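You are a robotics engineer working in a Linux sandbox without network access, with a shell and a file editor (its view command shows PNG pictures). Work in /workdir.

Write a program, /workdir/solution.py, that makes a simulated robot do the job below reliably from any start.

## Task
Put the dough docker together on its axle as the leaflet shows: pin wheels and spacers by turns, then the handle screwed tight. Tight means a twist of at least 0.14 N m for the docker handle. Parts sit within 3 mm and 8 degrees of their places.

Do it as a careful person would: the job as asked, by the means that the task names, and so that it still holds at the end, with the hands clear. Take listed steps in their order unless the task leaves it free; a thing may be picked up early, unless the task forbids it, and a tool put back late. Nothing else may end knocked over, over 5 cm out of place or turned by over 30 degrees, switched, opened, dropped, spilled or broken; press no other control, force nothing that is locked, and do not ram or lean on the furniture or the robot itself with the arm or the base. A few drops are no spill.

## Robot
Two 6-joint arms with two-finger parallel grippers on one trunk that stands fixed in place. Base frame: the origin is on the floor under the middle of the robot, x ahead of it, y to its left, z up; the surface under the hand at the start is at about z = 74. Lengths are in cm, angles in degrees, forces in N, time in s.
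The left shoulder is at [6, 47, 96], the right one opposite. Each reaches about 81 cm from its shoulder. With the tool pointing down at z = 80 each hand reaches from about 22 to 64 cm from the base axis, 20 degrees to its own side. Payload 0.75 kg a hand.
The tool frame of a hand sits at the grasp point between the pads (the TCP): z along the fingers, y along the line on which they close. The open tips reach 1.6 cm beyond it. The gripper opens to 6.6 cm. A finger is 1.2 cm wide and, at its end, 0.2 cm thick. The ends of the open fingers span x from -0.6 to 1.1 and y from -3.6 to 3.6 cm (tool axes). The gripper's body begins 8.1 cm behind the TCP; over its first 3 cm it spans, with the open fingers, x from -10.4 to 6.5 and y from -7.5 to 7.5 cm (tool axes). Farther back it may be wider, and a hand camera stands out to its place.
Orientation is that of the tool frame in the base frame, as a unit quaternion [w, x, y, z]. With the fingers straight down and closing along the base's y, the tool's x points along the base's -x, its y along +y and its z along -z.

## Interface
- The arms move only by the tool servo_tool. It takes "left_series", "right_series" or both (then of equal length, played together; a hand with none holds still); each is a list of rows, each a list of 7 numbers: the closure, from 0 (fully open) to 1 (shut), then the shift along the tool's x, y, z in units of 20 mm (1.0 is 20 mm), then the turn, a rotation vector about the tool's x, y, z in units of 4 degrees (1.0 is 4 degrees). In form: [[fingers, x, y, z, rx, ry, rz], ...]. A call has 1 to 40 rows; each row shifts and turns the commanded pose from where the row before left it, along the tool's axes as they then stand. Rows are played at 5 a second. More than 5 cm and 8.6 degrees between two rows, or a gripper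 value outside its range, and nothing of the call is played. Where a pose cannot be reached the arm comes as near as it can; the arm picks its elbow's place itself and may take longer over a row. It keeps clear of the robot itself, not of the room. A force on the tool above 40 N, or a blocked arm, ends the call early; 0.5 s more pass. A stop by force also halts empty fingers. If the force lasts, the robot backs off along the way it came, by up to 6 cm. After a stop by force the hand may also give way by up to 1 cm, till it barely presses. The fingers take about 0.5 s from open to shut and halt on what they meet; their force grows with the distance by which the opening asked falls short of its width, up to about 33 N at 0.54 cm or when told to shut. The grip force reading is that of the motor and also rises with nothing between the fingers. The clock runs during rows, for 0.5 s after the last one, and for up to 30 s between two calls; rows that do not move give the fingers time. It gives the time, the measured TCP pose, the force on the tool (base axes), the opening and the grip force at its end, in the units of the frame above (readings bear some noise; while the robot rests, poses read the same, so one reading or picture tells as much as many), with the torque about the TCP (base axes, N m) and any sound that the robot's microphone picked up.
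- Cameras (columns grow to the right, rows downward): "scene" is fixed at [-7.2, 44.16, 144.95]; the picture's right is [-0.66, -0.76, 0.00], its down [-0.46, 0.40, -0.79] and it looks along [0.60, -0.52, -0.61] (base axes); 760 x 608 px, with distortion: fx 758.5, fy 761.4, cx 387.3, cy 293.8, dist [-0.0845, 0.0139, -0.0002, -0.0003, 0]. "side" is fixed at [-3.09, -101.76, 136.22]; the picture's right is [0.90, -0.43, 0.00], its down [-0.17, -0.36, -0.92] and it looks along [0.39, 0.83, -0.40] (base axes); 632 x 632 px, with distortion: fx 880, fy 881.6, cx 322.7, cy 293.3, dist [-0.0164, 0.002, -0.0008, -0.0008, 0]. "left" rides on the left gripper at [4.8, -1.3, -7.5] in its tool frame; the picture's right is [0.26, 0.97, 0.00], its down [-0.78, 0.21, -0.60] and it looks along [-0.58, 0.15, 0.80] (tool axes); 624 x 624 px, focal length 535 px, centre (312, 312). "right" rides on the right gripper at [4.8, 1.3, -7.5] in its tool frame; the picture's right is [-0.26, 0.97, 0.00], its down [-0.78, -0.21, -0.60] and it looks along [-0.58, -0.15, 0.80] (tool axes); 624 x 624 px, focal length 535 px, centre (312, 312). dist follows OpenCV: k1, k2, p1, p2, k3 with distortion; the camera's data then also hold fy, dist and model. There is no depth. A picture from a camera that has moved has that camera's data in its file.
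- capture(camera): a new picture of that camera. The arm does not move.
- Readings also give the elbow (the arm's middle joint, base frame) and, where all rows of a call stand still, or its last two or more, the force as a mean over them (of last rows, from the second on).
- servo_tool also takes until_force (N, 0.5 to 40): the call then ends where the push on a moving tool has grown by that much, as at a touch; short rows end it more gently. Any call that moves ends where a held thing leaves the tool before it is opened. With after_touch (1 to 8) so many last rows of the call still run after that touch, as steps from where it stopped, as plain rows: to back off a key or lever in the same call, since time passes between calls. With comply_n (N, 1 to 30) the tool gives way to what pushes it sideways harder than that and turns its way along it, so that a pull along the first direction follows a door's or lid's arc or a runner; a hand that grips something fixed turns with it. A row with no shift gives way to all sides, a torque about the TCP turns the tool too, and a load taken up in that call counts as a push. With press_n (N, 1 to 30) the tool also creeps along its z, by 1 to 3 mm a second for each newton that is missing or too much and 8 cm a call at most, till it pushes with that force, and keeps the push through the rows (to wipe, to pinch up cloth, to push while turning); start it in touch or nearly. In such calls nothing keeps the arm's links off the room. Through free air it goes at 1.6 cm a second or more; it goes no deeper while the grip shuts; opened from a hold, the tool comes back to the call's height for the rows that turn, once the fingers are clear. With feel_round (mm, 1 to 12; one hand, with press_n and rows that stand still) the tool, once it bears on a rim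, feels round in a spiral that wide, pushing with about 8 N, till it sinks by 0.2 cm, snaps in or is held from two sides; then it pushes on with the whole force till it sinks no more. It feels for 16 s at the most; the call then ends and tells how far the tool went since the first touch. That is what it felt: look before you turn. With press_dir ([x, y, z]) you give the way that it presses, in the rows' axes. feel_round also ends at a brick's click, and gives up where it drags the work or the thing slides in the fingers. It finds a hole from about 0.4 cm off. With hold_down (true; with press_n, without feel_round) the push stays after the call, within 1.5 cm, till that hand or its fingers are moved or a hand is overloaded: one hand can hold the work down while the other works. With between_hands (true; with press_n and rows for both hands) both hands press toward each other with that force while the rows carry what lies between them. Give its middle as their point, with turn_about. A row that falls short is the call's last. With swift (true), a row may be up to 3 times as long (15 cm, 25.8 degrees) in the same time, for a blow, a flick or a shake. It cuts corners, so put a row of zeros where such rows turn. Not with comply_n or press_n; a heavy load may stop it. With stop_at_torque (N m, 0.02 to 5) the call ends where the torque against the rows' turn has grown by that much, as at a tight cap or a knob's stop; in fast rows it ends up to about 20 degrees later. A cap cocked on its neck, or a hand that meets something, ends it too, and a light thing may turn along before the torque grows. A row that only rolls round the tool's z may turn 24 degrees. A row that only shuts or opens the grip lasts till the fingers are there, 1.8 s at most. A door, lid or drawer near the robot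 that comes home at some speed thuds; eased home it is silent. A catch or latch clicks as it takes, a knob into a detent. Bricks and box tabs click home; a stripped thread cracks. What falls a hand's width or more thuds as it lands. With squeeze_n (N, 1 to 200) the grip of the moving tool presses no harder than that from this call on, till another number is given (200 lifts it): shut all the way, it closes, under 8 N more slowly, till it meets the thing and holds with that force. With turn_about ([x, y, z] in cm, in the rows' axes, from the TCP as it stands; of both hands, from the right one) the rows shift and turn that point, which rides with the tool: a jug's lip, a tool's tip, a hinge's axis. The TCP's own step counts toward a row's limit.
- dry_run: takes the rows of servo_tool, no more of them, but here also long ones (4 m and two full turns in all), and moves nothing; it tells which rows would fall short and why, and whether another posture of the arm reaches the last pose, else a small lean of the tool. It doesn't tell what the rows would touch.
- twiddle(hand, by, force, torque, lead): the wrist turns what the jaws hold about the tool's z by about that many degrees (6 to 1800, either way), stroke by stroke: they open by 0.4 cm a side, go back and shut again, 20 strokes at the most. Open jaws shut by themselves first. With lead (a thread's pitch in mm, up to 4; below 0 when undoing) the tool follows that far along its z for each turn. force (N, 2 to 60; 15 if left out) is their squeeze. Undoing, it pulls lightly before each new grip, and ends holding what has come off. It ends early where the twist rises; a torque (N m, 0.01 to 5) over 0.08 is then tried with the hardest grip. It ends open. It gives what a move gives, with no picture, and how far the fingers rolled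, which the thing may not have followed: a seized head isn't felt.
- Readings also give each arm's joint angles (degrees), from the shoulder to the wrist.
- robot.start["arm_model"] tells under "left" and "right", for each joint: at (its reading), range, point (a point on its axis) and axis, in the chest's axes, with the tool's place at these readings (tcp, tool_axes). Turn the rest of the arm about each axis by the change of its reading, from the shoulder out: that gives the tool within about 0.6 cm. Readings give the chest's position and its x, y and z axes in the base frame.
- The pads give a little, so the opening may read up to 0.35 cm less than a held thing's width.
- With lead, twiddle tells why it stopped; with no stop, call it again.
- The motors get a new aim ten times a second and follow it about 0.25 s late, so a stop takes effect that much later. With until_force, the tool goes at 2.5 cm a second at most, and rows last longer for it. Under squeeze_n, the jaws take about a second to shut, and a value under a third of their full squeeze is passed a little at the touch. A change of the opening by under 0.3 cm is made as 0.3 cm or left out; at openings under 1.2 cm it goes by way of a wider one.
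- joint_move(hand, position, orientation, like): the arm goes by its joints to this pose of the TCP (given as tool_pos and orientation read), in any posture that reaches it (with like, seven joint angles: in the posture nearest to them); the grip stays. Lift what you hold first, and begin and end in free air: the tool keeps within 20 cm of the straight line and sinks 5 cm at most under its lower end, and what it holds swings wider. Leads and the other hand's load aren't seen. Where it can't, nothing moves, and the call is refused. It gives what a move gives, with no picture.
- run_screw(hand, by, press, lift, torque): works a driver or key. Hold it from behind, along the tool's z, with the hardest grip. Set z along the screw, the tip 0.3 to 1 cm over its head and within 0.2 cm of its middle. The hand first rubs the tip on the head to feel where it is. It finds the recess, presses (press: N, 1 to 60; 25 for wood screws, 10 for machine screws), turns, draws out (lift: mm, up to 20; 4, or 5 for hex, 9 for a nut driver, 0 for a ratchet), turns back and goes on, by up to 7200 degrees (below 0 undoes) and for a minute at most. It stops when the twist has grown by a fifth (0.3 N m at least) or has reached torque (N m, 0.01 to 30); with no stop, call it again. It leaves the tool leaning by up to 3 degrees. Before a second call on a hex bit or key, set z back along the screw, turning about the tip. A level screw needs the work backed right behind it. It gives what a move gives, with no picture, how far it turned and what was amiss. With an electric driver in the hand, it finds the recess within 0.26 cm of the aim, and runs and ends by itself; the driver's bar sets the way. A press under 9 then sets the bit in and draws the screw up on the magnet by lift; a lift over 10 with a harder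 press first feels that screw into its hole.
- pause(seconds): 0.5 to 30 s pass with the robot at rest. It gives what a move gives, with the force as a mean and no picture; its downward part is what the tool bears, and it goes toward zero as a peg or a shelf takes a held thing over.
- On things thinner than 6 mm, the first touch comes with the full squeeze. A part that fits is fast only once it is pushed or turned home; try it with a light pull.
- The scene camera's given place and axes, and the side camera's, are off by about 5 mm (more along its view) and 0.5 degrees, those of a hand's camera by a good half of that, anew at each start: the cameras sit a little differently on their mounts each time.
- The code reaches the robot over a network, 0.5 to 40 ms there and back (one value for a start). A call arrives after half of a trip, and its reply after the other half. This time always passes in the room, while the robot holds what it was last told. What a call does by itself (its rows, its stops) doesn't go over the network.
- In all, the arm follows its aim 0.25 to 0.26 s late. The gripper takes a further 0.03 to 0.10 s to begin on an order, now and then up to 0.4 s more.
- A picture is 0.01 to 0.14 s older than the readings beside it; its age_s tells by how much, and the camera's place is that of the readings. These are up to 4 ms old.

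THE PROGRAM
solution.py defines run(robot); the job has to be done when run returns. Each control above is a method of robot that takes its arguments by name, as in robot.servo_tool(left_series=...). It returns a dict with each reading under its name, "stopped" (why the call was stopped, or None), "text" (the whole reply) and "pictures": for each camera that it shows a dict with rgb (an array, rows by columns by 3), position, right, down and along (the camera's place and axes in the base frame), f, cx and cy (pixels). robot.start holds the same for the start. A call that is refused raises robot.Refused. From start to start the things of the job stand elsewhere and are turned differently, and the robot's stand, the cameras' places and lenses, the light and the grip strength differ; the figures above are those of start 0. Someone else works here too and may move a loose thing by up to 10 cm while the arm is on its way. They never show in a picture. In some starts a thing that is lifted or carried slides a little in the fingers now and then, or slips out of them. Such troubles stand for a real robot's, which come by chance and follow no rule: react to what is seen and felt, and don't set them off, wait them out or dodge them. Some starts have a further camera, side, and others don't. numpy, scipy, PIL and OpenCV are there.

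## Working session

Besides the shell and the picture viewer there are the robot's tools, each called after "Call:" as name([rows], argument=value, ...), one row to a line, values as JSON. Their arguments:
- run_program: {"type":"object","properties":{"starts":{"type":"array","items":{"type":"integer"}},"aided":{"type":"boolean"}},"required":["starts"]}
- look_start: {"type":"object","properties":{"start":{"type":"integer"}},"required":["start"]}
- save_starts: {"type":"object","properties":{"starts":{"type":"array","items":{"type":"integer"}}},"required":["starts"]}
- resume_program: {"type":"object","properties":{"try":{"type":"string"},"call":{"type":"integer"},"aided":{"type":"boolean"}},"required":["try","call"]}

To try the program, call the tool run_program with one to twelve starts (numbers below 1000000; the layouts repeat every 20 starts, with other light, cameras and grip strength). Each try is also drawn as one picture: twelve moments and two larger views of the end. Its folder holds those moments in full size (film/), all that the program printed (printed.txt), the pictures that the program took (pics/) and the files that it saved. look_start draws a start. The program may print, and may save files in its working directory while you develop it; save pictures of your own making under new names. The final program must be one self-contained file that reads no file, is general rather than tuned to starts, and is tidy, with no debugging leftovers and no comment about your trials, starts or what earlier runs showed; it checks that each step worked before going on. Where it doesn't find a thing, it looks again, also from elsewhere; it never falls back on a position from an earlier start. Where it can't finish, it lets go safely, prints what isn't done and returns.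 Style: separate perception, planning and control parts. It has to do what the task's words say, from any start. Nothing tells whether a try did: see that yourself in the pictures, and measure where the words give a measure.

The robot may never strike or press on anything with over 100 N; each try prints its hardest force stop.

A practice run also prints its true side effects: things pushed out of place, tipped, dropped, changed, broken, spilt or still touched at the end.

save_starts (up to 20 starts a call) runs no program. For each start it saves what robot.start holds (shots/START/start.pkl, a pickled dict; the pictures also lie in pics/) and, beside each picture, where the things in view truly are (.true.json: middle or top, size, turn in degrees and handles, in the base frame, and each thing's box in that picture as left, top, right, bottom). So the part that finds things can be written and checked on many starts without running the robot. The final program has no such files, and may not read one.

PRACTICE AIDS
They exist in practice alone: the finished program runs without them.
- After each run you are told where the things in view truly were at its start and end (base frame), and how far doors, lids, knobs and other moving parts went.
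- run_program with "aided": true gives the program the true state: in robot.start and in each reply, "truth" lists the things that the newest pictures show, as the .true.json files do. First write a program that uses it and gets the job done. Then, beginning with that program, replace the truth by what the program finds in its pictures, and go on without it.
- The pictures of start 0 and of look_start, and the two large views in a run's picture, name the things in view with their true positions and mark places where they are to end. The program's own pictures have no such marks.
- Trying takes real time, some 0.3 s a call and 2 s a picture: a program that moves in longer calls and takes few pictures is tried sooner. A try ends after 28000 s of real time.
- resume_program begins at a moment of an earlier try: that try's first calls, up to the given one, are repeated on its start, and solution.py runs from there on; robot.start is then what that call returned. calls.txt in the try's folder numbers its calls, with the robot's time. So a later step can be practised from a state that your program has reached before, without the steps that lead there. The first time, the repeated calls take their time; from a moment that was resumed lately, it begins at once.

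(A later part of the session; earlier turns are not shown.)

Call:
run_program(starts=[244,245,246,247,248,249,250,251,252,253,254,255], aided=false)

```text
start 244: the program ran to its end; ended at 723 s after 462 calls; force stops 0; side effects: none; picture: runs/023_start244/film.png
truly, at the start (base frame, cm): pin wheel middle [29.2, 12.1, 76.7], turned -83.0 degrees; spacer middle [36.7, -15.2, 76.5], turned -4.0 degrees; pin wheel middle [37.9, 13.2, 76.7], turned -72.0 degrees; spacer middle [36.2, -23.2, 76.5], turned -4.0 degrees; pin wheel middle [46.6, 14.2, 76.7], turned -61.0 degrees; spacer middle [44.2, -15.7, 76.5], turned -4.0 degrees; pin wheel middle [32.4, 21.8, 76.7], turned -50.0 degrees; spacer middle [43.7, -23.7, 76.5], turned -4.0 degrees; pin wheel middle [41.2, 22.8, 76.7], turned -39.0 degrees; docker handle middle [52.5, -20.2, 79.8], turned -94.0 degrees; docker axle middle [40.5, -0.5, 84.9], turned -90.0 degrees; peg board middle [37.4, 17.7, 75.4], turned -83.0 degrees; peg board middle [44.5, -19.7, 75.4], turned -94.0 degrees
truly, at the end (base frame, cm): pin wheel middle [40.6, -0.5, 83.1], turned -92.0 degrees; spacer middle [40.5, -0.5, 89.0], turned -19.0 degrees; pin wheel middle [40.6, -0.5, 85.5], turned -77.0 degrees; spacer middle [40.5, -0.5, 91.4], turned 23.0 degrees; pin wheel middle [40.5, -0.5, 87.8], turned -93.0 degrees; spacer middle [40.5, -0.5, 84.3], turned 38.0 degrees; pin wheel middle [40.4, -0.5, 92.6], turned -126.0 degrees; spacer middle [40.6, -0.5, 86.7], turned 38.0 degrees; pin wheel middle [40.5, -0.5, 90.2], turned -109.0 degrees; docker handle middle [40.5, -0.5, 97.4], turned -33.0 degrees; peg board middle [44.5, -19.8, 75.4], turned -94.0 degrees; peg board middle [37.4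, 17.8, 75.4], turned -83.0 degrees
The dough docker is put together and its handle is tight.

start 245: the program ran to its end; ended at 714 s after 441 calls; force stops 0; side effects: none; picture: runs/023_start245/film.png
truly, at the start (base frame, cm): pin wheel middle [31.8, -4.5, 76.7], turned -105.0 degrees; spacer middle [28.0, -36.8, 76.5], turned -10.0 degrees; pin wheel middle [40.3, -6.7, 76.7], turned -94.0 degrees; spacer middle [26.6, -44.6, 76.5], turned -10.0 degrees; pin wheel middle [48.8, -9.0, 76.7], turned -83.0 degrees; spacer middle [35.3, -38.1, 76.5], turned -10.0 degrees; pin wheel middle [38.4, 3.3, 76.7], turned -72.0 degrees; spacer middle [34.0, -45.9, 76.5], turned -10.0 degrees; pin wheel middle [46.9, 1.1, 76.7], turned -61.0 degrees; docker handle middle [43.0, -43.5, 79.8], turned -100.0 degrees; peg board middle [41.5, -2.3, 75.4], turned -105.0 degrees; docker axle middle [40.5, -20.5, 84.9], turned -90.0 degrees; peg board middle [35.1, -42.1, 75.4], turned -100.0 degrees
truly, at the end (base frame, cm): pin wheel middle [40.5, -20.5, 90.2], turned -107.0 degrees; spacer middle [40.5, -20.5, 89.0], turned 82.0 degrees; pin wheel middle [40.5, -20.5, 92.6], turned -63.0 degrees; spacer middle [40.5, -20.5, 91.4], turned 107.0 degrees; pin wheel middle [40.5, -20.5, 87.8], turned -63.0 degrees; spacer middle [40.5, -20.5, 84.3], turned 65.0 degrees; pin wheel middle [40.5, -20.5, 85.5], turned -108.0 degrees; spacer middle [40.5, -20.5, 86.7], turned 93.0 degrees; pin wheel middle [40.5, -20.5, 83.1], turned -123.0 degrees; docker handle middle [40.5, -20.5, 97.4], turned -63.0 degrees; peg board middle [34.9, -42.2, 75.4], turned -100.0 degrees; docker axle middle [40.5, -20.5, 84.9], turned -93.0 degrees
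The dough docker is put together and its handle is tight.

start 246: the program ran to its end; ended at 752 s after 485 calls; force stops 0; side effects: none; picture: runs/023_start246/film.png
truly, at the start (base frame, cm): pin wheel middle [34.2, 6.4, 76.7], turned -77.0 degrees; spacer middle [34.1, -24.4, 76.5], turned -1.0 degrees; pin wheel middle [42.7, 8.4, 76.7], turned -66.0 degrees; spacer middle [33.9, -32.4, 76.5], turned -1.0 degrees; pin wheel middle [51.3, 10.3, 76.7], turned -55.0 degrees; spacer middle [41.6, -24.6, 76.5], turned -1.0 degrees; pin wheel middle [36.4, 16.3, 76.7], turned -44.0 degrees; spacer middle [41.4, -32.6, 76.5], turned -1.0 degrees; pin wheel middle [44.9, 18.3, 76.7], turned -33.0 degrees; docker handle middle [50.0, -28.8, 79.8], turned -91.0 degrees; docker axle middle [45.5, -5.5, 84.9], turned -90.0 degrees; peg board middle [42.0, -28.6, 75.4], turned -91.0 degrees; peg board middle [41.7, 12.8, 75.4], turned -77.0 degrees; docker leaflet middle [71.8, -10.8, 87.3], turned -88.0 degrees
truly, at the end (base frame, cm): pin wheel middle [45.5, -5.5, 85.5], turned -78.0 degrees; spacer middle [45.5, -5.5, 84.3], turned -51.0 degrees; pin wheel middle [45.5, -5.5, 83.1], turned -63.0 degrees; spacer middle [45.5, -5.5, 91.4], turned -48.0 degrees; pin wheel middle [45.5, -5.5, 90.2], turned -48.0 degrees; spacer middle [45.5, -5.5, 86.7], turned -26.0 degrees; pin wheel middle [45.5, -5.5, 87.8], turned -63.0 degrees; spacer middle [45.5, -5.5, 89.0], turned -25.0 degrees; pin wheel middle [45.5, -5.5, 92.6], turned 28.0 degrees; docker handle middle [45.5, -5.5, 97.4], turned -48.0 degrees; peg board middle [42.1, -28.6, 75.4], turned -91.0 degrees
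The dough docker is put together and its handle is tight.

start 247: the program ran to its end; ended at 799 s after 486 calls; force stops 0; side effects: none; picture: runs/023_start247/film.png
truly, at the start (base frame, cm): pin wheel middle [32.5, 9.7, 76.7], turned -63.0 degrees; spacer middle [29.3, -26.6, 76.5], turned 15.0 degrees; pin wheel middle [40.3, 13.7, 76.7], turned -52.0 degrees; spacer middle [31.4, -34.4, 76.5], turned 15.0 degrees; pin wheel middle [48.1, 17.7, 76.7], turned -41.0 degrees; spacer middle [36.6, -24.7, 76.5], turned 15.0 degrees; pin wheel middle [32.2, 19.8, 76.7], turned -30.0 degrees; spacer middle [38.7, -32.4, 76.5], turned 15.0 degrees; pin wheel middle [40.0, 23.9, 76.7], turned -19.0 degrees; docker handle middle [45.8, -26.3, 79.8], turned -75.0 degrees; docker axle middle [35.5, -5.5, 84.9], turned -90.0 degrees; peg board middle [38.2, 17.8, 75.4], turned -63.0 degrees; peg board middle [38.1, -28.4, 75.4], turned -75.0 degrees; docker leaflet middle [65.8, -4.5, 87.3], turned -89.0 degrees
truly, at the end (base frame, cm): pin wheel middle [35.5, -5.5, 83.1], turned -93.0 degrees; spacer middle [35.5, -5.5, 89.0], turned 101.0 degrees; pin wheel middle [35.5, -5.5, 90.2], turned -19.0 degrees; spacer middle [35.5, -5.5, 91.4], turned 118.0 degrees; pin wheel middle [35.5, -5.5, 85.5], turned -50.0 degrees; spacer middle [35.5, -5.5, 84.3], turned 85.0 degrees; pin wheel middle [35.5, -5.5, 92.6], turned -35.0 degrees; spacer middle [35.5, -5.5, 86.7], turned 125.0 degrees; pin wheel middle [35.5, -5.5, 87.8], turned -124.0 degrees; docker handle middle [35.5, -5.5, 97.4], turned -32.0 degrees; peg board middle [38.1, -28.4, 75.4], turned -75.0 degrees; peg board middle [38.2, 17.7, 75.4], turned -63.0 degrees
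Trying again, as the part is not between the fingers.
The dough docker is put together and its handle is tight.

start 248: the program ran to its end; ended at 745 s after 418 calls; force stops 0; side effects: none; picture: runs/023_start248/film.png
truly, at the start (base frame, cm): pin wheel middle [28.8, 5.0, 76.7], turned -120.0 degrees; spacer middle [33.3, -26.1, 76.5], turned -25.0 degrees; pin wheel middle [36.4, 0.7, 76.7], turned -109.0 degrees; spacer middle [29.8, -33.3, 76.5], turned -25.0 degrees; pin wheel middle [44.1, -3.7, 76.7], turned -98.0 degrees; spacer middle [40.0, -29.3, 76.5], turned -25.0 degrees; pin wheel middle [37.2, 10.8, 76.7], turned -87.0 degrees; spacer middle [36.6, -36.5, 76.5], turned -25.0 degrees; pin wheel middle [44.8, 6.5, 76.7], turned -76.0 degrees; docker handle middle [46.0, -36.6, 79.8], turned -115.0 degrees; docker axle middle [40.5, -15.5, 84.9], turned -90.0 degrees; peg board middle [38.7, 4.7, 75.4], turned -120.0 degrees; peg board middle [38.8, -33.1, 75.4], turned -115.0 degrees
truly, at the end (base frame, cm): pin wheel middle [40.5, -15.5, 87.8], turned -153.0 degrees; pin wheel middle [40.5, -15.5, 85.5], turned -139.0 degrees; spacer middle [40.5, -15.5, 91.4], turned -88.0 degrees; pin wheel middle [40.5, -15.5, 92.6], turned -34.0 degrees; pin wheel middle [40.5, -15.5, 90.2], turned -108.0 degrees; spacer middle [40.5, -15.5, 89.0], turned -70.0 degrees; pin wheel middle [40.5, -15.5, 83.1], turned -123.0 degrees; docker handle middle [40.5, -15.5, 97.4], turned -48.0 degrees; peg board middle [38.5, -33.2, 75.4], turned -116.0 degrees; docker axle middle [40.5, -15.5, 84.9], turned -93.0 degrees
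The dough docker is put together and its handle is tight.

start 249: the program ran to its end; ended at 701 s after 442 calls; force stops 0; side effects: none; picture: runs/023_start249/film.png
truly, at the start (base frame, cm): pin wheel middle [32.0, -3.7, 76.7], turned -81.0 degrees; spacer middle [42.5, -28.4, 76.5], turned -33.0 degrees; pin wheel middle [40.7, -2.4, 76.7], turned -70.0 degrees; spacer middle [38.1, -35.1, 76.5], turned -33.0 degrees; pin wheel middle [49.4, -1.0, 76.7], turned -59.0 degrees; spacer middle [48.8, -32.5, 76.5], turned -33.0 degrees; pin wheel middle [35.0, 6.1, 76.7], turned -48.0 degrees; spacer middle [44.4, -39.2, 76.5], turned -33.0 degrees; pin wheel middle [43.7, 7.4, 76.7], turned -37.0 degrees; docker handle middle [53.7, -40.5, 79.8], turned -123.0 degrees; docker axle middle [45.5, -15.5, 84.9], turned -90.0 degrees; peg board middle [40.0, 2.2, 75.4], turned -81.0 degrees; peg board middle [47.0, -36.1, 75.4], turned -123.0 degrees; docker leaflet middle [77.4, -15.9, 87.3], turned -97.0 degrees
truly, at the end (base frame, cm): pin wheel middle [45.5, -15.5, 92.6], turned -124.0 degrees; spacer middle [45.5, -15.5, 86.7], turned -51.0 degrees; pin wheel middle [45.5, -15.5, 90.2], turned -78.0 degrees; spacer middle [45.5, -15.5, 91.4], turned -68.0 degrees; pin wheel middle [45.5, -15.5, 83.1], turned -63.0 degrees; spacer middle [45.5, -15.5, 84.3], turned 10.0 degrees; pin wheel middle [45.5, -15.5, 85.5], turned -78.0 degrees; spacer middle [45.5, -15.5, 89.0], turned 39.0 degrees; pin wheel middle [45.5, -15.5, 87.8], turned -62.0 degrees; docker handle middle [45.5, -15.5, 97.4], turned -62.0 degrees; peg board middle [47.0, -36.1, 75.4], turned -123.0 degrees; docker axle middle [45.5, -15.5, 84.9], turned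 -93.0 degrees
The dough docker is put together and its handle is tight.

start 250: the program ran to its end; ended at 787 s after 456 calls; force stops 0; side effects: none; picture: runs/023_start250/film.png
truly, at the start (base frame, cm): pin wheel middle [32.7, -4.9, 76.7], turned -77.0 degrees; spacer middle [32.0, -44.1, 76.5], turned 19.0 degrees; pin wheel middle [41.3, -2.9, 76.7], turned -66.0 degrees; spacer middle [34.7, -51.6, 76.5], turned 19.0 degrees; pin wheel middle [49.9, -1.0, 76.7], turned -55.0 degrees; spacer middle [39.1, -41.6, 76.5], turned 19.0 degrees; pin wheel middle [35.0, 5.1, 76.7], turned -44.0 degrees; spacer middle [41.8, -49.1, 76.5], turned 19.0 degrees; pin wheel middle [43.6, 7.0, 76.7], turned -33.0 degrees; docker handle middle [48.5, -42.5, 79.8], turned -71.0 degrees; peg board middle [40.3, 1.6, 75.4], turned -77.0 degrees; docker axle middle [40.5, -20.5, 84.9], turned -90.0 degrees
truly, at the end (base frame, cm): pin wheel middle [40.5, -20.5, 92.6], turned -64.0 degrees; spacer middle [40.5, -20.5, 91.4], turned 137.0 degrees; pin wheel middle [40.5, -20.5, 90.2], turned -78.0 degrees; spacer middle [40.5, -20.5, 89.0], turned 137.0 degrees; pin wheel middle [40.5, -20.5, 87.8], turned -61.0 degrees; spacer middle [40.5, -20.5, 86.7], turned 121.0 degrees; pin wheel middle [40.5, -20.5, 85.5], turned -78.0 degrees; spacer middle [40.5, -20.5, 84.3], turned 93.0 degrees; pin wheel middle [40.5, -20.5, 83.1], turned -63.0 degrees; docker handle middle [40.5, -20.5, 97.4], turned -63.0 degrees; peg board middle [40.8, -45.2, 75.4], turned -70.0 degrees; docker axle middle [40.5, -20.5, 84.9], turned -93.0 degrees
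Trying again, as the part is not between the fingers.
The dough docker is put together and its handle is tight.

start 251: the program ran to its end; ended at 717 s after 463 calls; force stops 0; side effects: none; picture: runs/023_start251/film.png
truly, at the start (base frame, cm): pin wheel middle [30.0, 7.6, 76.7], turned -81.0 degrees; spacer middle [26.8, -32.2, 76.5], turned -1.0 degrees; pin wheel middle [38.7, 9.1, 76.7], turned -70.0 degrees; spacer middle [26.6, -40.2, 76.5], turned -1.0 degrees; pin wheel middle [47.4, 10.5, 76.7], turned -59.0 degrees; spacer middle [34.3, -32.4, 76.5], turned -1.0 degrees; pin wheel middle [32.9, 17.4, 76.7], turned -48.0 degrees; spacer middle [34.1, -40.4, 76.5], turned -1.0 degrees; pin wheel middle [41.6, 18.9, 76.7], turned -37.0 degrees; docker handle middle [42.7, -36.6, 79.8], turned -91.0 degrees; docker axle middle [35.5, -10.5, 84.9], turned -90.0 degrees; peg board middle [38.0, 13.6, 75.4], turned -81.0 degrees; peg board middle [34.7, -36.4, 75.4], turned -91.0 degrees; docker leaflet middle [67.7, -14.4, 87.3], turned -79.0 degrees
truly, at the end (base frame, cm): pin wheel middle [35.5, -10.5, 85.5], turned -78.0 degrees; spacer middle [35.5, -10.5, 89.0], turned -80.0 degrees; pin wheel middle [35.5, -10.5, 87.8], turned -92.0 degrees; spacer middle [35.5, -10.5, 91.4], turned -93.0 degrees; pin wheel middle [35.5, -10.5, 83.1], turned -63.0 degrees; spacer middle [35.5, -10.5, 84.3], turned 86.0 degrees; pin wheel middle [35.5, -10.5, 90.2], turned -48.0 degrees; spacer middle [35.5, -10.5, 86.7], turned -52.0 degrees; pin wheel middle [35.5, -10.5, 92.6], turned -2.0 degrees; docker handle middle [35.5, -10.5, 97.4], turned -47.0 degrees; peg board middle [34.5, -36.5, 75.4], turned -91.0 degrees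; docker axle middle [35.5, -10.5, 84.9], turned -93.0 degrees; peg board middle [37.5, 13.4, 75.4], turned -80.0 degrees
The dough docker is put together and its handle is tight.

start 252: the program ran to its end; ended at 762 s after 467 calls; force stops 0; side effects: none; picture: runs/023_start252/film.png
truly, at the start (base frame, cm): pin wheel middle [30.7, -1.7, 76.7], turned -108.0 degrees; spacer middle [31.4, -41.6, 76.5], turned 14.0 degrees; pin wheel middle [39.1, -4.4, 76.7], turned -97.0 degrees; spacer middle [33.2, -49.4, 76.5], turned 14.0 degrees; pin wheel middle [47.4, -7.0, 76.7], turned -86.0 degrees; spacer middle [38.6, -39.8, 76.5], turned 14.0 degrees; pin wheel middle [37.7, 5.7, 76.7], turned -75.0 degrees; spacer middle [40.5, -47.6, 76.5], turned 14.0 degrees; pin wheel middle [46.0, 3.1, 76.7], turned -64.0 degrees; docker handle middle [47.8, -41.7, 79.8], turned -76.0 degrees; peg board middle [40.5, 0.0, 75.4], turned -108.0 degrees; docker axle middle [45.5, -25.5, 84.9], turned -90.0 degrees
truly, at the end (base frame, cm): pin wheel middle [45.5, -25.5, 92.6], turned -124.0 degrees; spacer middle [45.5, -25.5, 91.4], turned 115.0 degrees; pin wheel middle [45.5, -25.5, 90.2], turned -107.0 degrees; spacer middle [45.5, -25.5, 89.0], turned 133.0 degrees; pin wheel middle [45.5, -25.5, 87.8], turned -92.0 degrees; spacer middle [45.5, -25.5, 86.7], turned 97.0 degrees; pin wheel middle [45.5, -25.5, 83.1], turned -122.0 degrees; spacer middle [45.5, -25.5, 84.3], turned 96.0 degrees; pin wheel middle [45.5, -25.5, 85.5], turned -77.0 degrees; docker handle middle [45.5, -25.5, 97.4], turned -63.0 degrees; peg board middle [39.9, -43.7, 75.4], turned -76.0 degrees; docker axle middle [45.5, -25.5, 84.9], turned -93.0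 degrees
The dough docker is put together and its handle is tight.

start 253: the program ran to its end; ended at 817 s after 420 calls; force stops 0; side effects: none; picture: runs/023_start253/film.png
truly, at the start (base frame, cm): pin wheel middle [28.7, 4.5, 76.7], turned -116.0 degrees; spacer middle [31.3, -38.9, 76.5], turned 11.0 degrees; pin wheel middle [36.6, 0.7, 76.7], turned -105.0 degrees; spacer middle [32.8, -46.8, 76.5], turned 11.0 degrees; pin wheel middle [44.6, -3.2, 76.7], turned -94.0 degrees; spacer middle [38.6, -37.5, 76.5], turned 11.0 degrees; pin wheel middle [36.7, 10.9, 76.7], turned -83.0 degrees; spacer middle [40.1, -45.4, 76.5], turned 11.0 degrees; pin wheel middle [44.6, 7.0, 76.7], turned -72.0 degrees; docker handle middle [47.7, -39.8, 79.8], turned -79.0 degrees; docker axle middle [35.5, -20.5, 84.9], turned -90.0 degrees; peg board middle [38.6, 4.8, 75.4], turned -116.0 degrees
truly, at the end (base frame, cm): pin wheel middle [35.5, -20.5, 92.6], turned -153.0 degrees; spacer middle [35.5, -20.5, 89.0], turned 128.0 degrees; pin wheel middle [35.5, -20.5, 85.5], turned -138.0 degrees; spacer middle [35.5, -20.5, 91.4], turned 144.0 degrees; pin wheel middle [35.5, -20.5, 87.8], turned -94.0 degrees; spacer middle [35.5, -20.5, 84.3], turned 98.0 degrees; pin wheel middle [35.5, -20.5, 83.1], turned -63.0 degrees; spacer middle [35.5, -20.5, 86.7], turned 109.0 degrees; pin wheel middle [35.5, -20.5, 90.2], turned -107.0 degrees; docker handle middle [35.5, -20.5, 97.4], turned -47.0 degrees; peg board middle [39.7, -41.4, 75.4], turned -79.0 degrees; docker axle middle [35.5, -20.5, 84.9], turned -93.0 degrees
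The dough docker is put together and its handle is tight.

start 254: the program ran to its end; ended at 688 s after 424 calls; force stops 0; side effects: none; picture: runs/023_start254/film.png
truly, at the start (base frame, cm): pin wheel middle [34.4, -4.2, 76.7], turned -98.0 degrees; spacer middle [39.4, -35.8, 76.5], turned -16.0 degrees; pin wheel middle [43.1, -5.4, 76.7], turned -87.0 degrees; spacer middle [37.2, -43.5, 76.5], turned -16.0 degrees; pin wheel middle [51.8, -6.7, 76.7], turned -76.0 degrees; spacer middle [46.6, -37.9, 76.5], turned -16.0 degrees; pin wheel middle [40.0, 4.3, 76.7], turned -65.0 degrees; spacer middle [44.4, -45.6, 76.5], turned -16.0 degrees; pin wheel middle [48.7, 3.1, 76.7], turned -54.0 degrees; docker handle middle [53.7, -44.1, 79.8], turned -106.0 degrees; docker axle middle [45.5, -20.5, 84.9], turned -90.0 degrees; peg board middle [43.7, -0.9, 75.4], turned -98.0 degrees; peg board middle [46.0, -41.9, 75.4], turned -106.0 degrees; docker leaflet middle [77.0, -15.7, 87.3], turned -83.0 degrees
truly, at the end (base frame, cm): pin wheel middle [45.5, -20.5, 92.6], turned -124.0 degrees; spacer middle [45.5, -20.5, 89.0], turned -63.0 degrees; pin wheel middle [45.5, -20.5, 90.2], turned -108.0 degrees; spacer middle [45.5, -20.5, 91.4], turned -63.0 degrees; pin wheel middle [45.5, -20.5, 85.5], turned -78.0 degrees; spacer middle [45.5, -20.5, 84.3], turned -39.0 degrees; pin wheel middle [45.5, -20.5, 83.1], turned -123.0 degrees; spacer middle [45.5, -20.5, 86.7], turned -42.0 degrees; pin wheel middle [45.5, -20.5, 87.8], turned -63.0 degrees; docker handle middle [45.5, -20.5, 97.4], turned -62.0 degrees; peg board middle [46.1, -41.9, 75.4], turned -106.0 degrees; docker axle middle [45.5, -20.5, 84.9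], turned -93.0 degrees
The dough docker is put together and its handle is tight.

start 255: the program ran to its end; ended at 695 s after 419 calls; force stops 0; side effects: none; picture: runs/023_start255/film.png
truly, at the start (base frame, cm): pin wheel middle [31.2, 3.5, 76.7], turned -82.0 degrees; spacer middle [38.3, -27.4, 76.5], turned -10.0 degrees; pin wheel middle [39.9, 4.8, 76.7], turned -71.0 degrees; spacer middle [36.9, -35.3, 76.5], turned -10.0 degrees; pin wheel middle [48.6, 6.1, 76.7], turned -60.0 degrees; spacer middle [45.7, -28.8, 76.5], turned -10.0 degrees; pin wheel middle [34.2, 13.3, 76.7], turned -49.0 degrees; spacer middle [44.3, -36.6, 76.5], turned -10.0 degrees; pin wheel middle [42.9, 14.6, 76.7], turned -38.0 degrees; docker handle middle [53.4, -34.2, 79.8], turned -100.0 degrees; docker axle middle [45.5, -15.5, 84.9], turned -90.0 degrees; peg board middle [39.2, 9.4, 75.4], turned -82.0 degrees; peg board middle [45.5, -32.8, 75.4], turned -100.0 degrees
truly, at the end (base frame, cm): pin wheel middle [45.5, -15.5, 85.5], turned -109.0 degrees; spacer middle [45.5, -15.5, 89.0], turned -59.0 degrees; pin wheel middle [45.5, -15.5, 90.2], turned -109.0 degrees; spacer middle [45.5, -15.5, 91.4], turned -60.0 degrees; pin wheel middle [45.5, -15.5, 87.8], turned -64.0 degrees; spacer middle [45.5, -15.5, 84.3], turned -26.0 degrees; pin wheel middle [45.5, -15.5, 83.1], turned -63.0 degrees; spacer middle [45.5, -15.5, 86.7], turned -28.0 degrees; pin wheel middle [45.5, -15.5, 92.6], turned -62.0 degrees; docker handle middle [45.5, -15.5, 97.4], turned -47.0 degrees; peg board middle [45.2, -32.8, 75.4], turned -100.0 degrees; docker axle middle [45.5, -15.5, 84.9], turned -93.0 degrees
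The dough docker is put together and its handle is tight.
```

View /workdir/runs/023_start247/film.png

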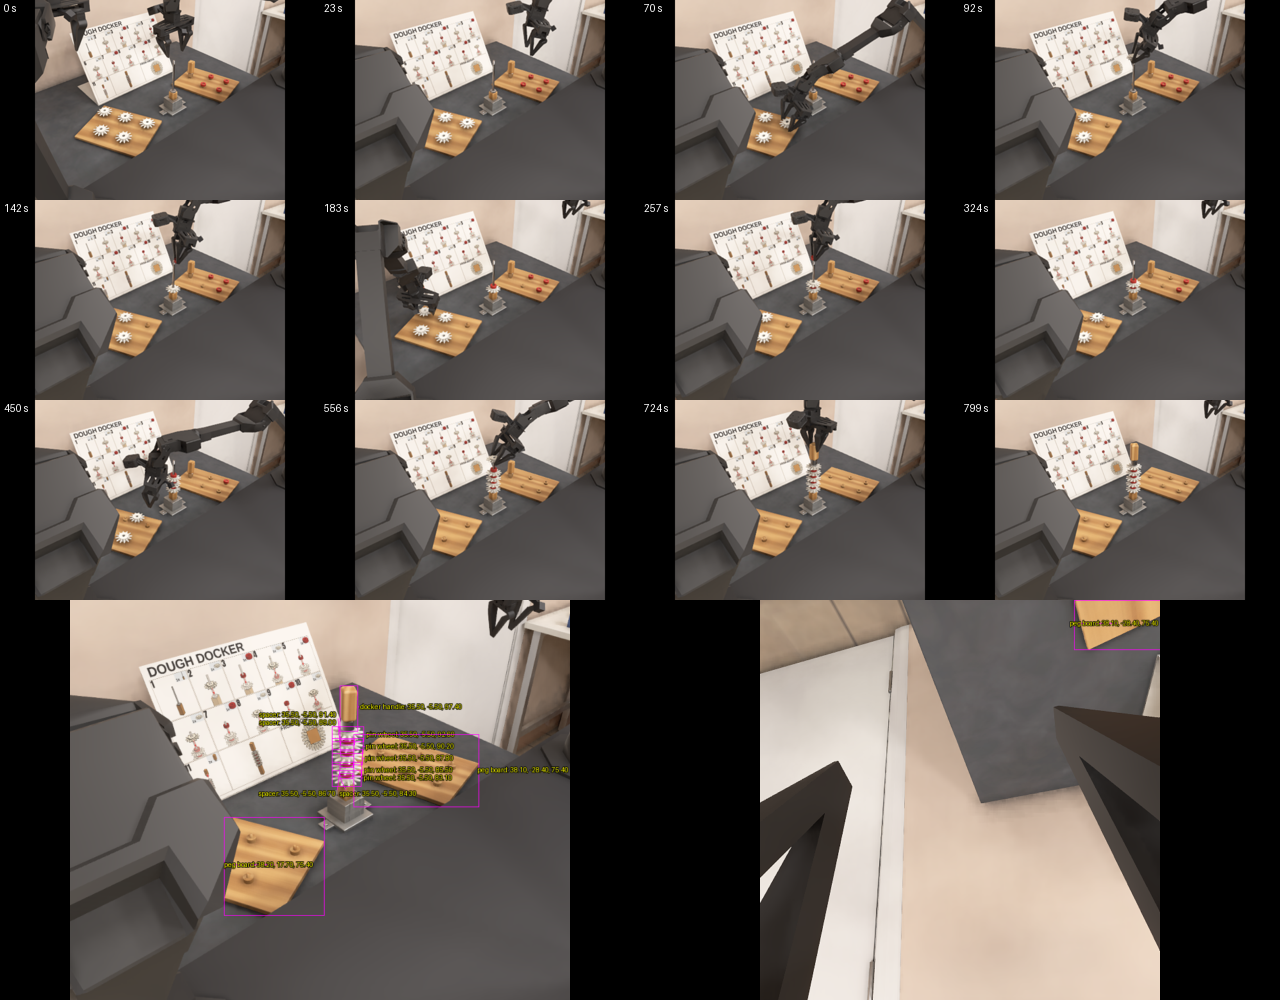

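View /workdir/runs/023_start248/film.png

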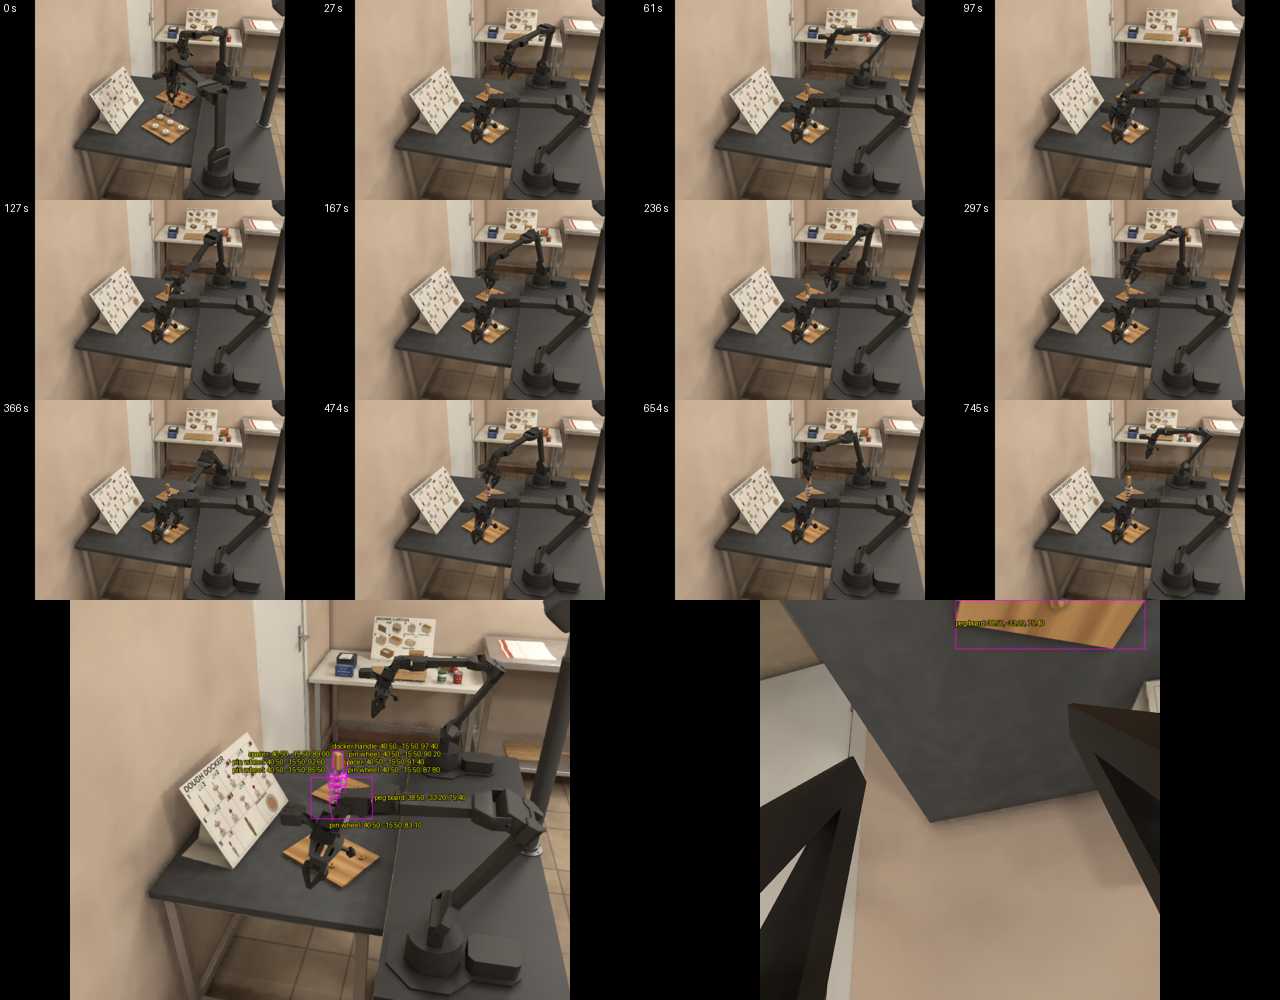

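View /workdir/runs/023_start250/film.png

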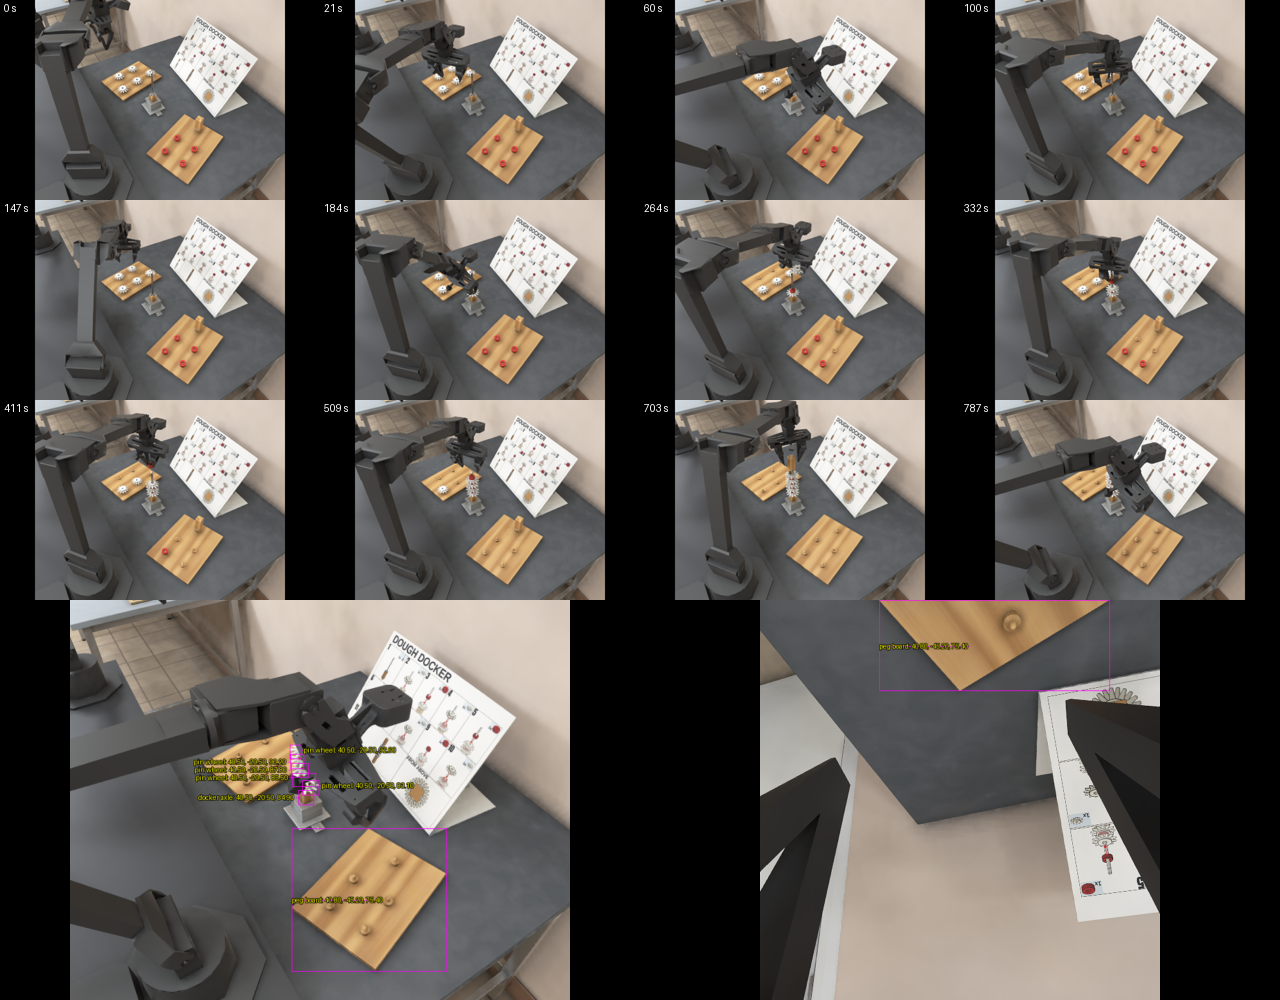

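```bash
cd /workdir; ls runs/023_start247 runs/023_start247/film; tail -22 runs/023_start247/calls.txt | cut -c1-260; ls runs/023_start247/pics/*.png | sed 's/.*\///' | tr '\n' ' '; md5sum solution.py
```

```text
runs/023_start247:
calls.txt
film
film.png
pics
printed.txt
solution.py

runs/023_start247/film:
00_0s.png
01_23s.png
02_70s.png
03_92s.png
04_142s.png
05_183s.png
06_257s.png
07_324s.png
08_450s.png
09_556s.png
10_724s.png
11_799s.png
465 763.2 s servo_tool
466 766.3 s servo_tool
467 767.9 s servo_tool
468 771.9 s servo_tool
469 773.0 s servo_tool
470 776.2 s servo_tool
471 776.9 s servo_tool
472 778.5 s servo_tool
473 780.4 s servo_tool
474 781.4 s pause
475 782.5 s servo_tool
476 783.7 s servo_tool
477 784.8 s servo_tool
478 785.9 s servo_tool
479 787.1 s servo_tool
480 788.2 s servo_tool
481 789.3 s servo_tool
482 790.5 s servo_tool
483 792.1 s servo_tool
484 793.7 s servo_tool
485 793.8 s capture
486 798.7 s servo_tool
000_left.png 000_right.png 000_scene.png 000_side.png 004_scene.png 005_side.png 008_right.png 011_right.png 015_left.png 018_scene.png 019_side.png 021_left.png 025_right.png 028_right.png 030_right.png 046_right.png 048_right.png 051_right.png 070_right.png 081_right.png 084_right.png 086_right.png 094_right.png 097_right.png 099_right.png 114_right.png 123_right.png 127_left.png 129_left.png 135_left.png 137_left.png 140_left.png 156_left.png 165_left.png 169_right.png 171_right.png 179_right.png 181_right.png 183_right.png 198_right.png 206_right.png 208_right.png 210_right.png 222_right.png 230_right.png 232_right.png 235_scene.png 236_side.png 238_left.png 241_left.png 243_left.png 250_left.png 252_left.png 255_left.png 264_left.png 271_left.png 275_right.png 277_right.png 285_right.png 288_right.png 290_right.png 304_right.png 310_right.png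 313_right.png 315_right.png 323_right.png 325_right.png 327_right.png 334_right.png 341_right.png 343_right.png 345_right.png 354_right.png 356_right.png 358_right.png 370_right.png 376_right.png 378_right.png 380_right.png 392_right.png 394_right.png 396_right.png 404_right.png 409_right.png 411_right.png 413_right.png 421_right.png 424_right.png 426_right.png 437_right.png 441_right.png 443_right.png 532_right.png 584a560dcc077c4fb738ee26c8b55369  solution.py
```

```bash
cd /workdir && ls runs/023_start250/pics/*.png | sed 's/.*\///' | head -40 | tr '\n' ' '; python3 - <<'E'
import cv2,glob,numpy as np
def tile(f,sz):
    im=cv2.resize(cv2.imread(f),(sz,sz),interpolation=cv2.INTER_AREA); p=f.split('/')
    cv2.putText(im,p[1][-3:]+' '+p[-1][:-4],(4,16),0,.5,(0,255,255),1,cv2.LINE_AA); return im
def mos(F,cols,sz,out):
    T=[tile(f,sz) for f in F]; T+=[np.zeros_like(T[0])]*(-len(T)%cols)
    cv2.imwrite(out,np.vstack([np.hstack(T[i:i+cols]) for i in range(0,len(T),cols)]))
P=lambda s:sorted(glob.glob(f'runs/023_start{s}/pics/*.png'))
mos([P(s)[-1] for s in range(244,256)],4,360,'dev/ends.png')
F=[]
for s in (247,250):
    A=P(s); i=max(i for i,f in enumerate(A) if 'scene' in f)
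    hand=lambda L:[f for f in L if 'left' in f or 'right' in f]
    F+=hand(A[:i])[-6:]+hand(A[i:])[:4]
mos(F,5,320,'dev/mishaps.png')
E
```

```text
000_left.png 000_right.png 000_scene.png 000_side.png 004_scene.png 005_side.png 008_right.png 011_right.png 015_left.png 018_left.png 021_scene.png 022_side.png 025_left.png 027_left.png 031_right.png 034_right.png 036_right.png 050_right.png 052_right.png 055_scene.png 056_side.png 059_right.png 062_right.png 064_right.png 071_right.png 073_right.png 076_right.png 084_right.png 095_right.png 098_right.png 100_right.png 110_right.png 112_right.png 115_right.png 126_right.png 135_right.png 138_right.png 140_right.png 145_right.png 148_right.png 
```

View /workdir/dev/ends.png

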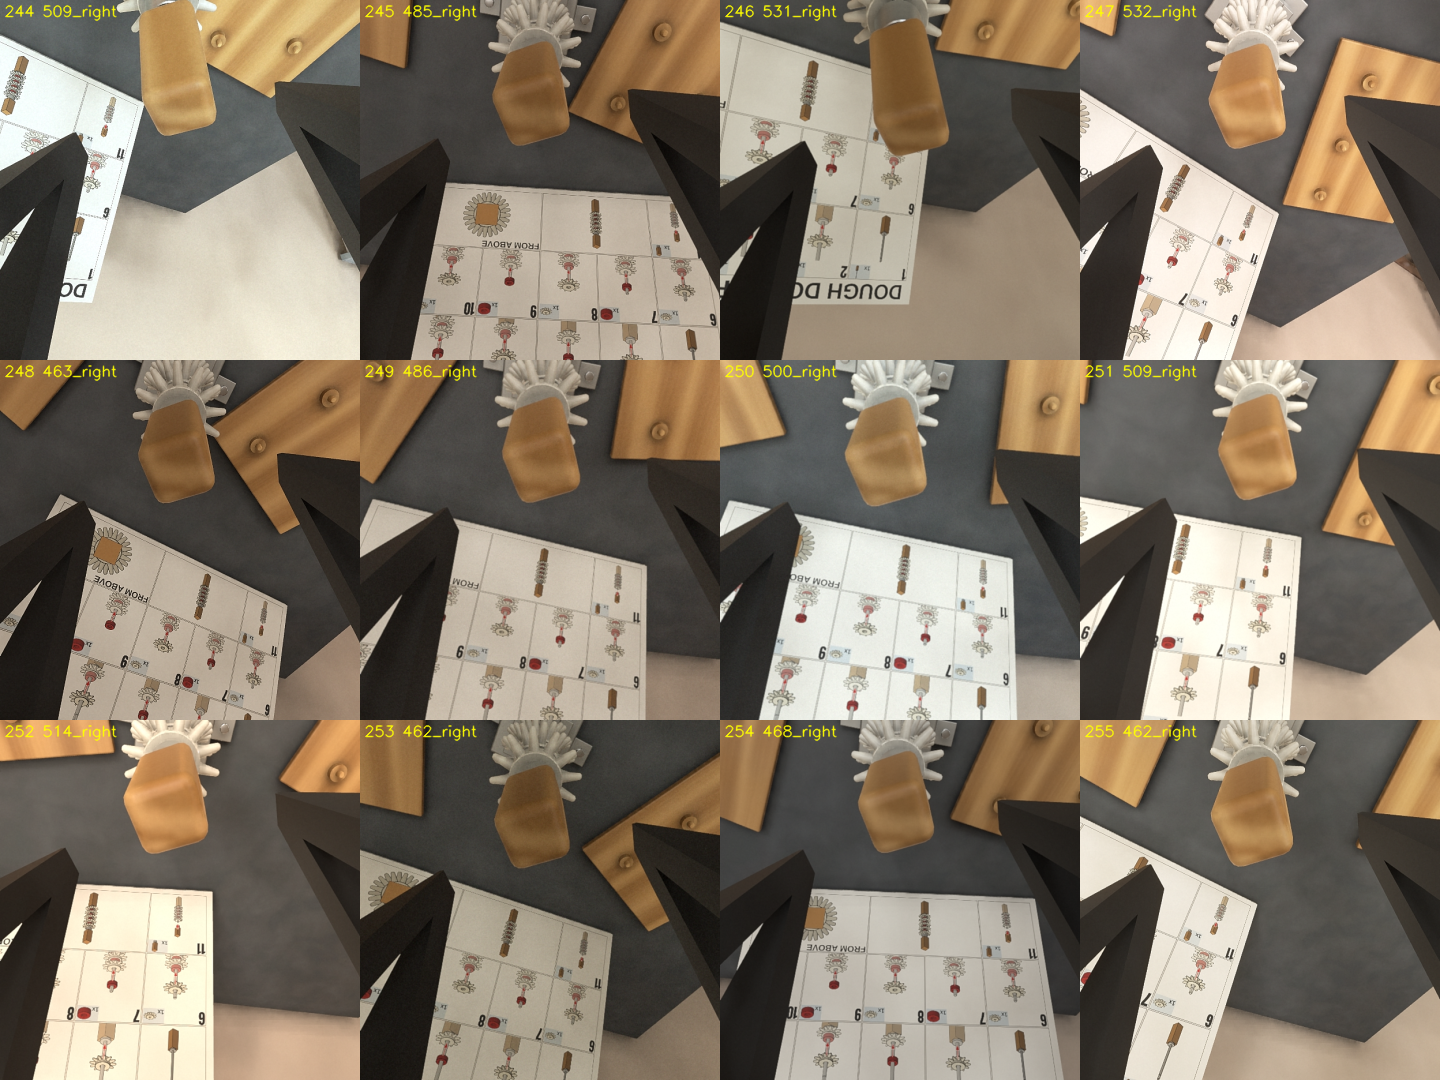

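View /workdir/dev/mishaps.png

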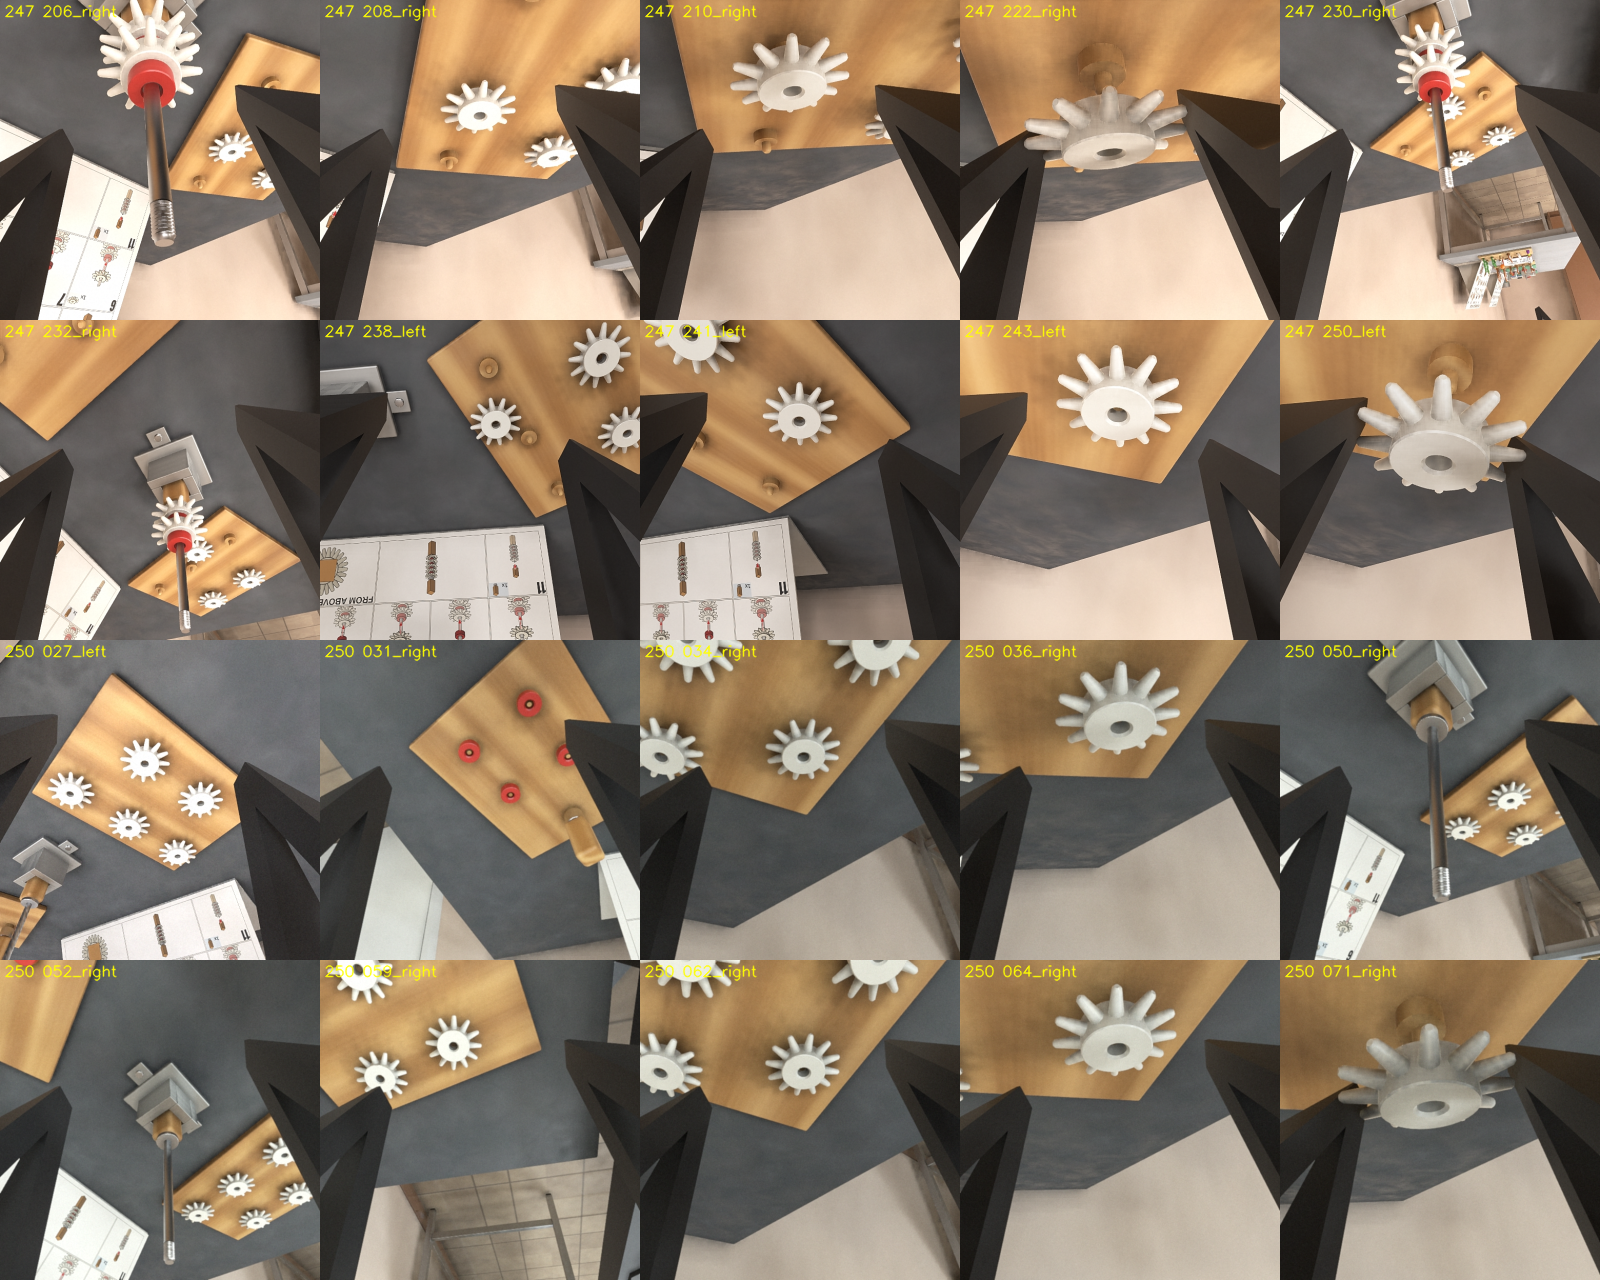

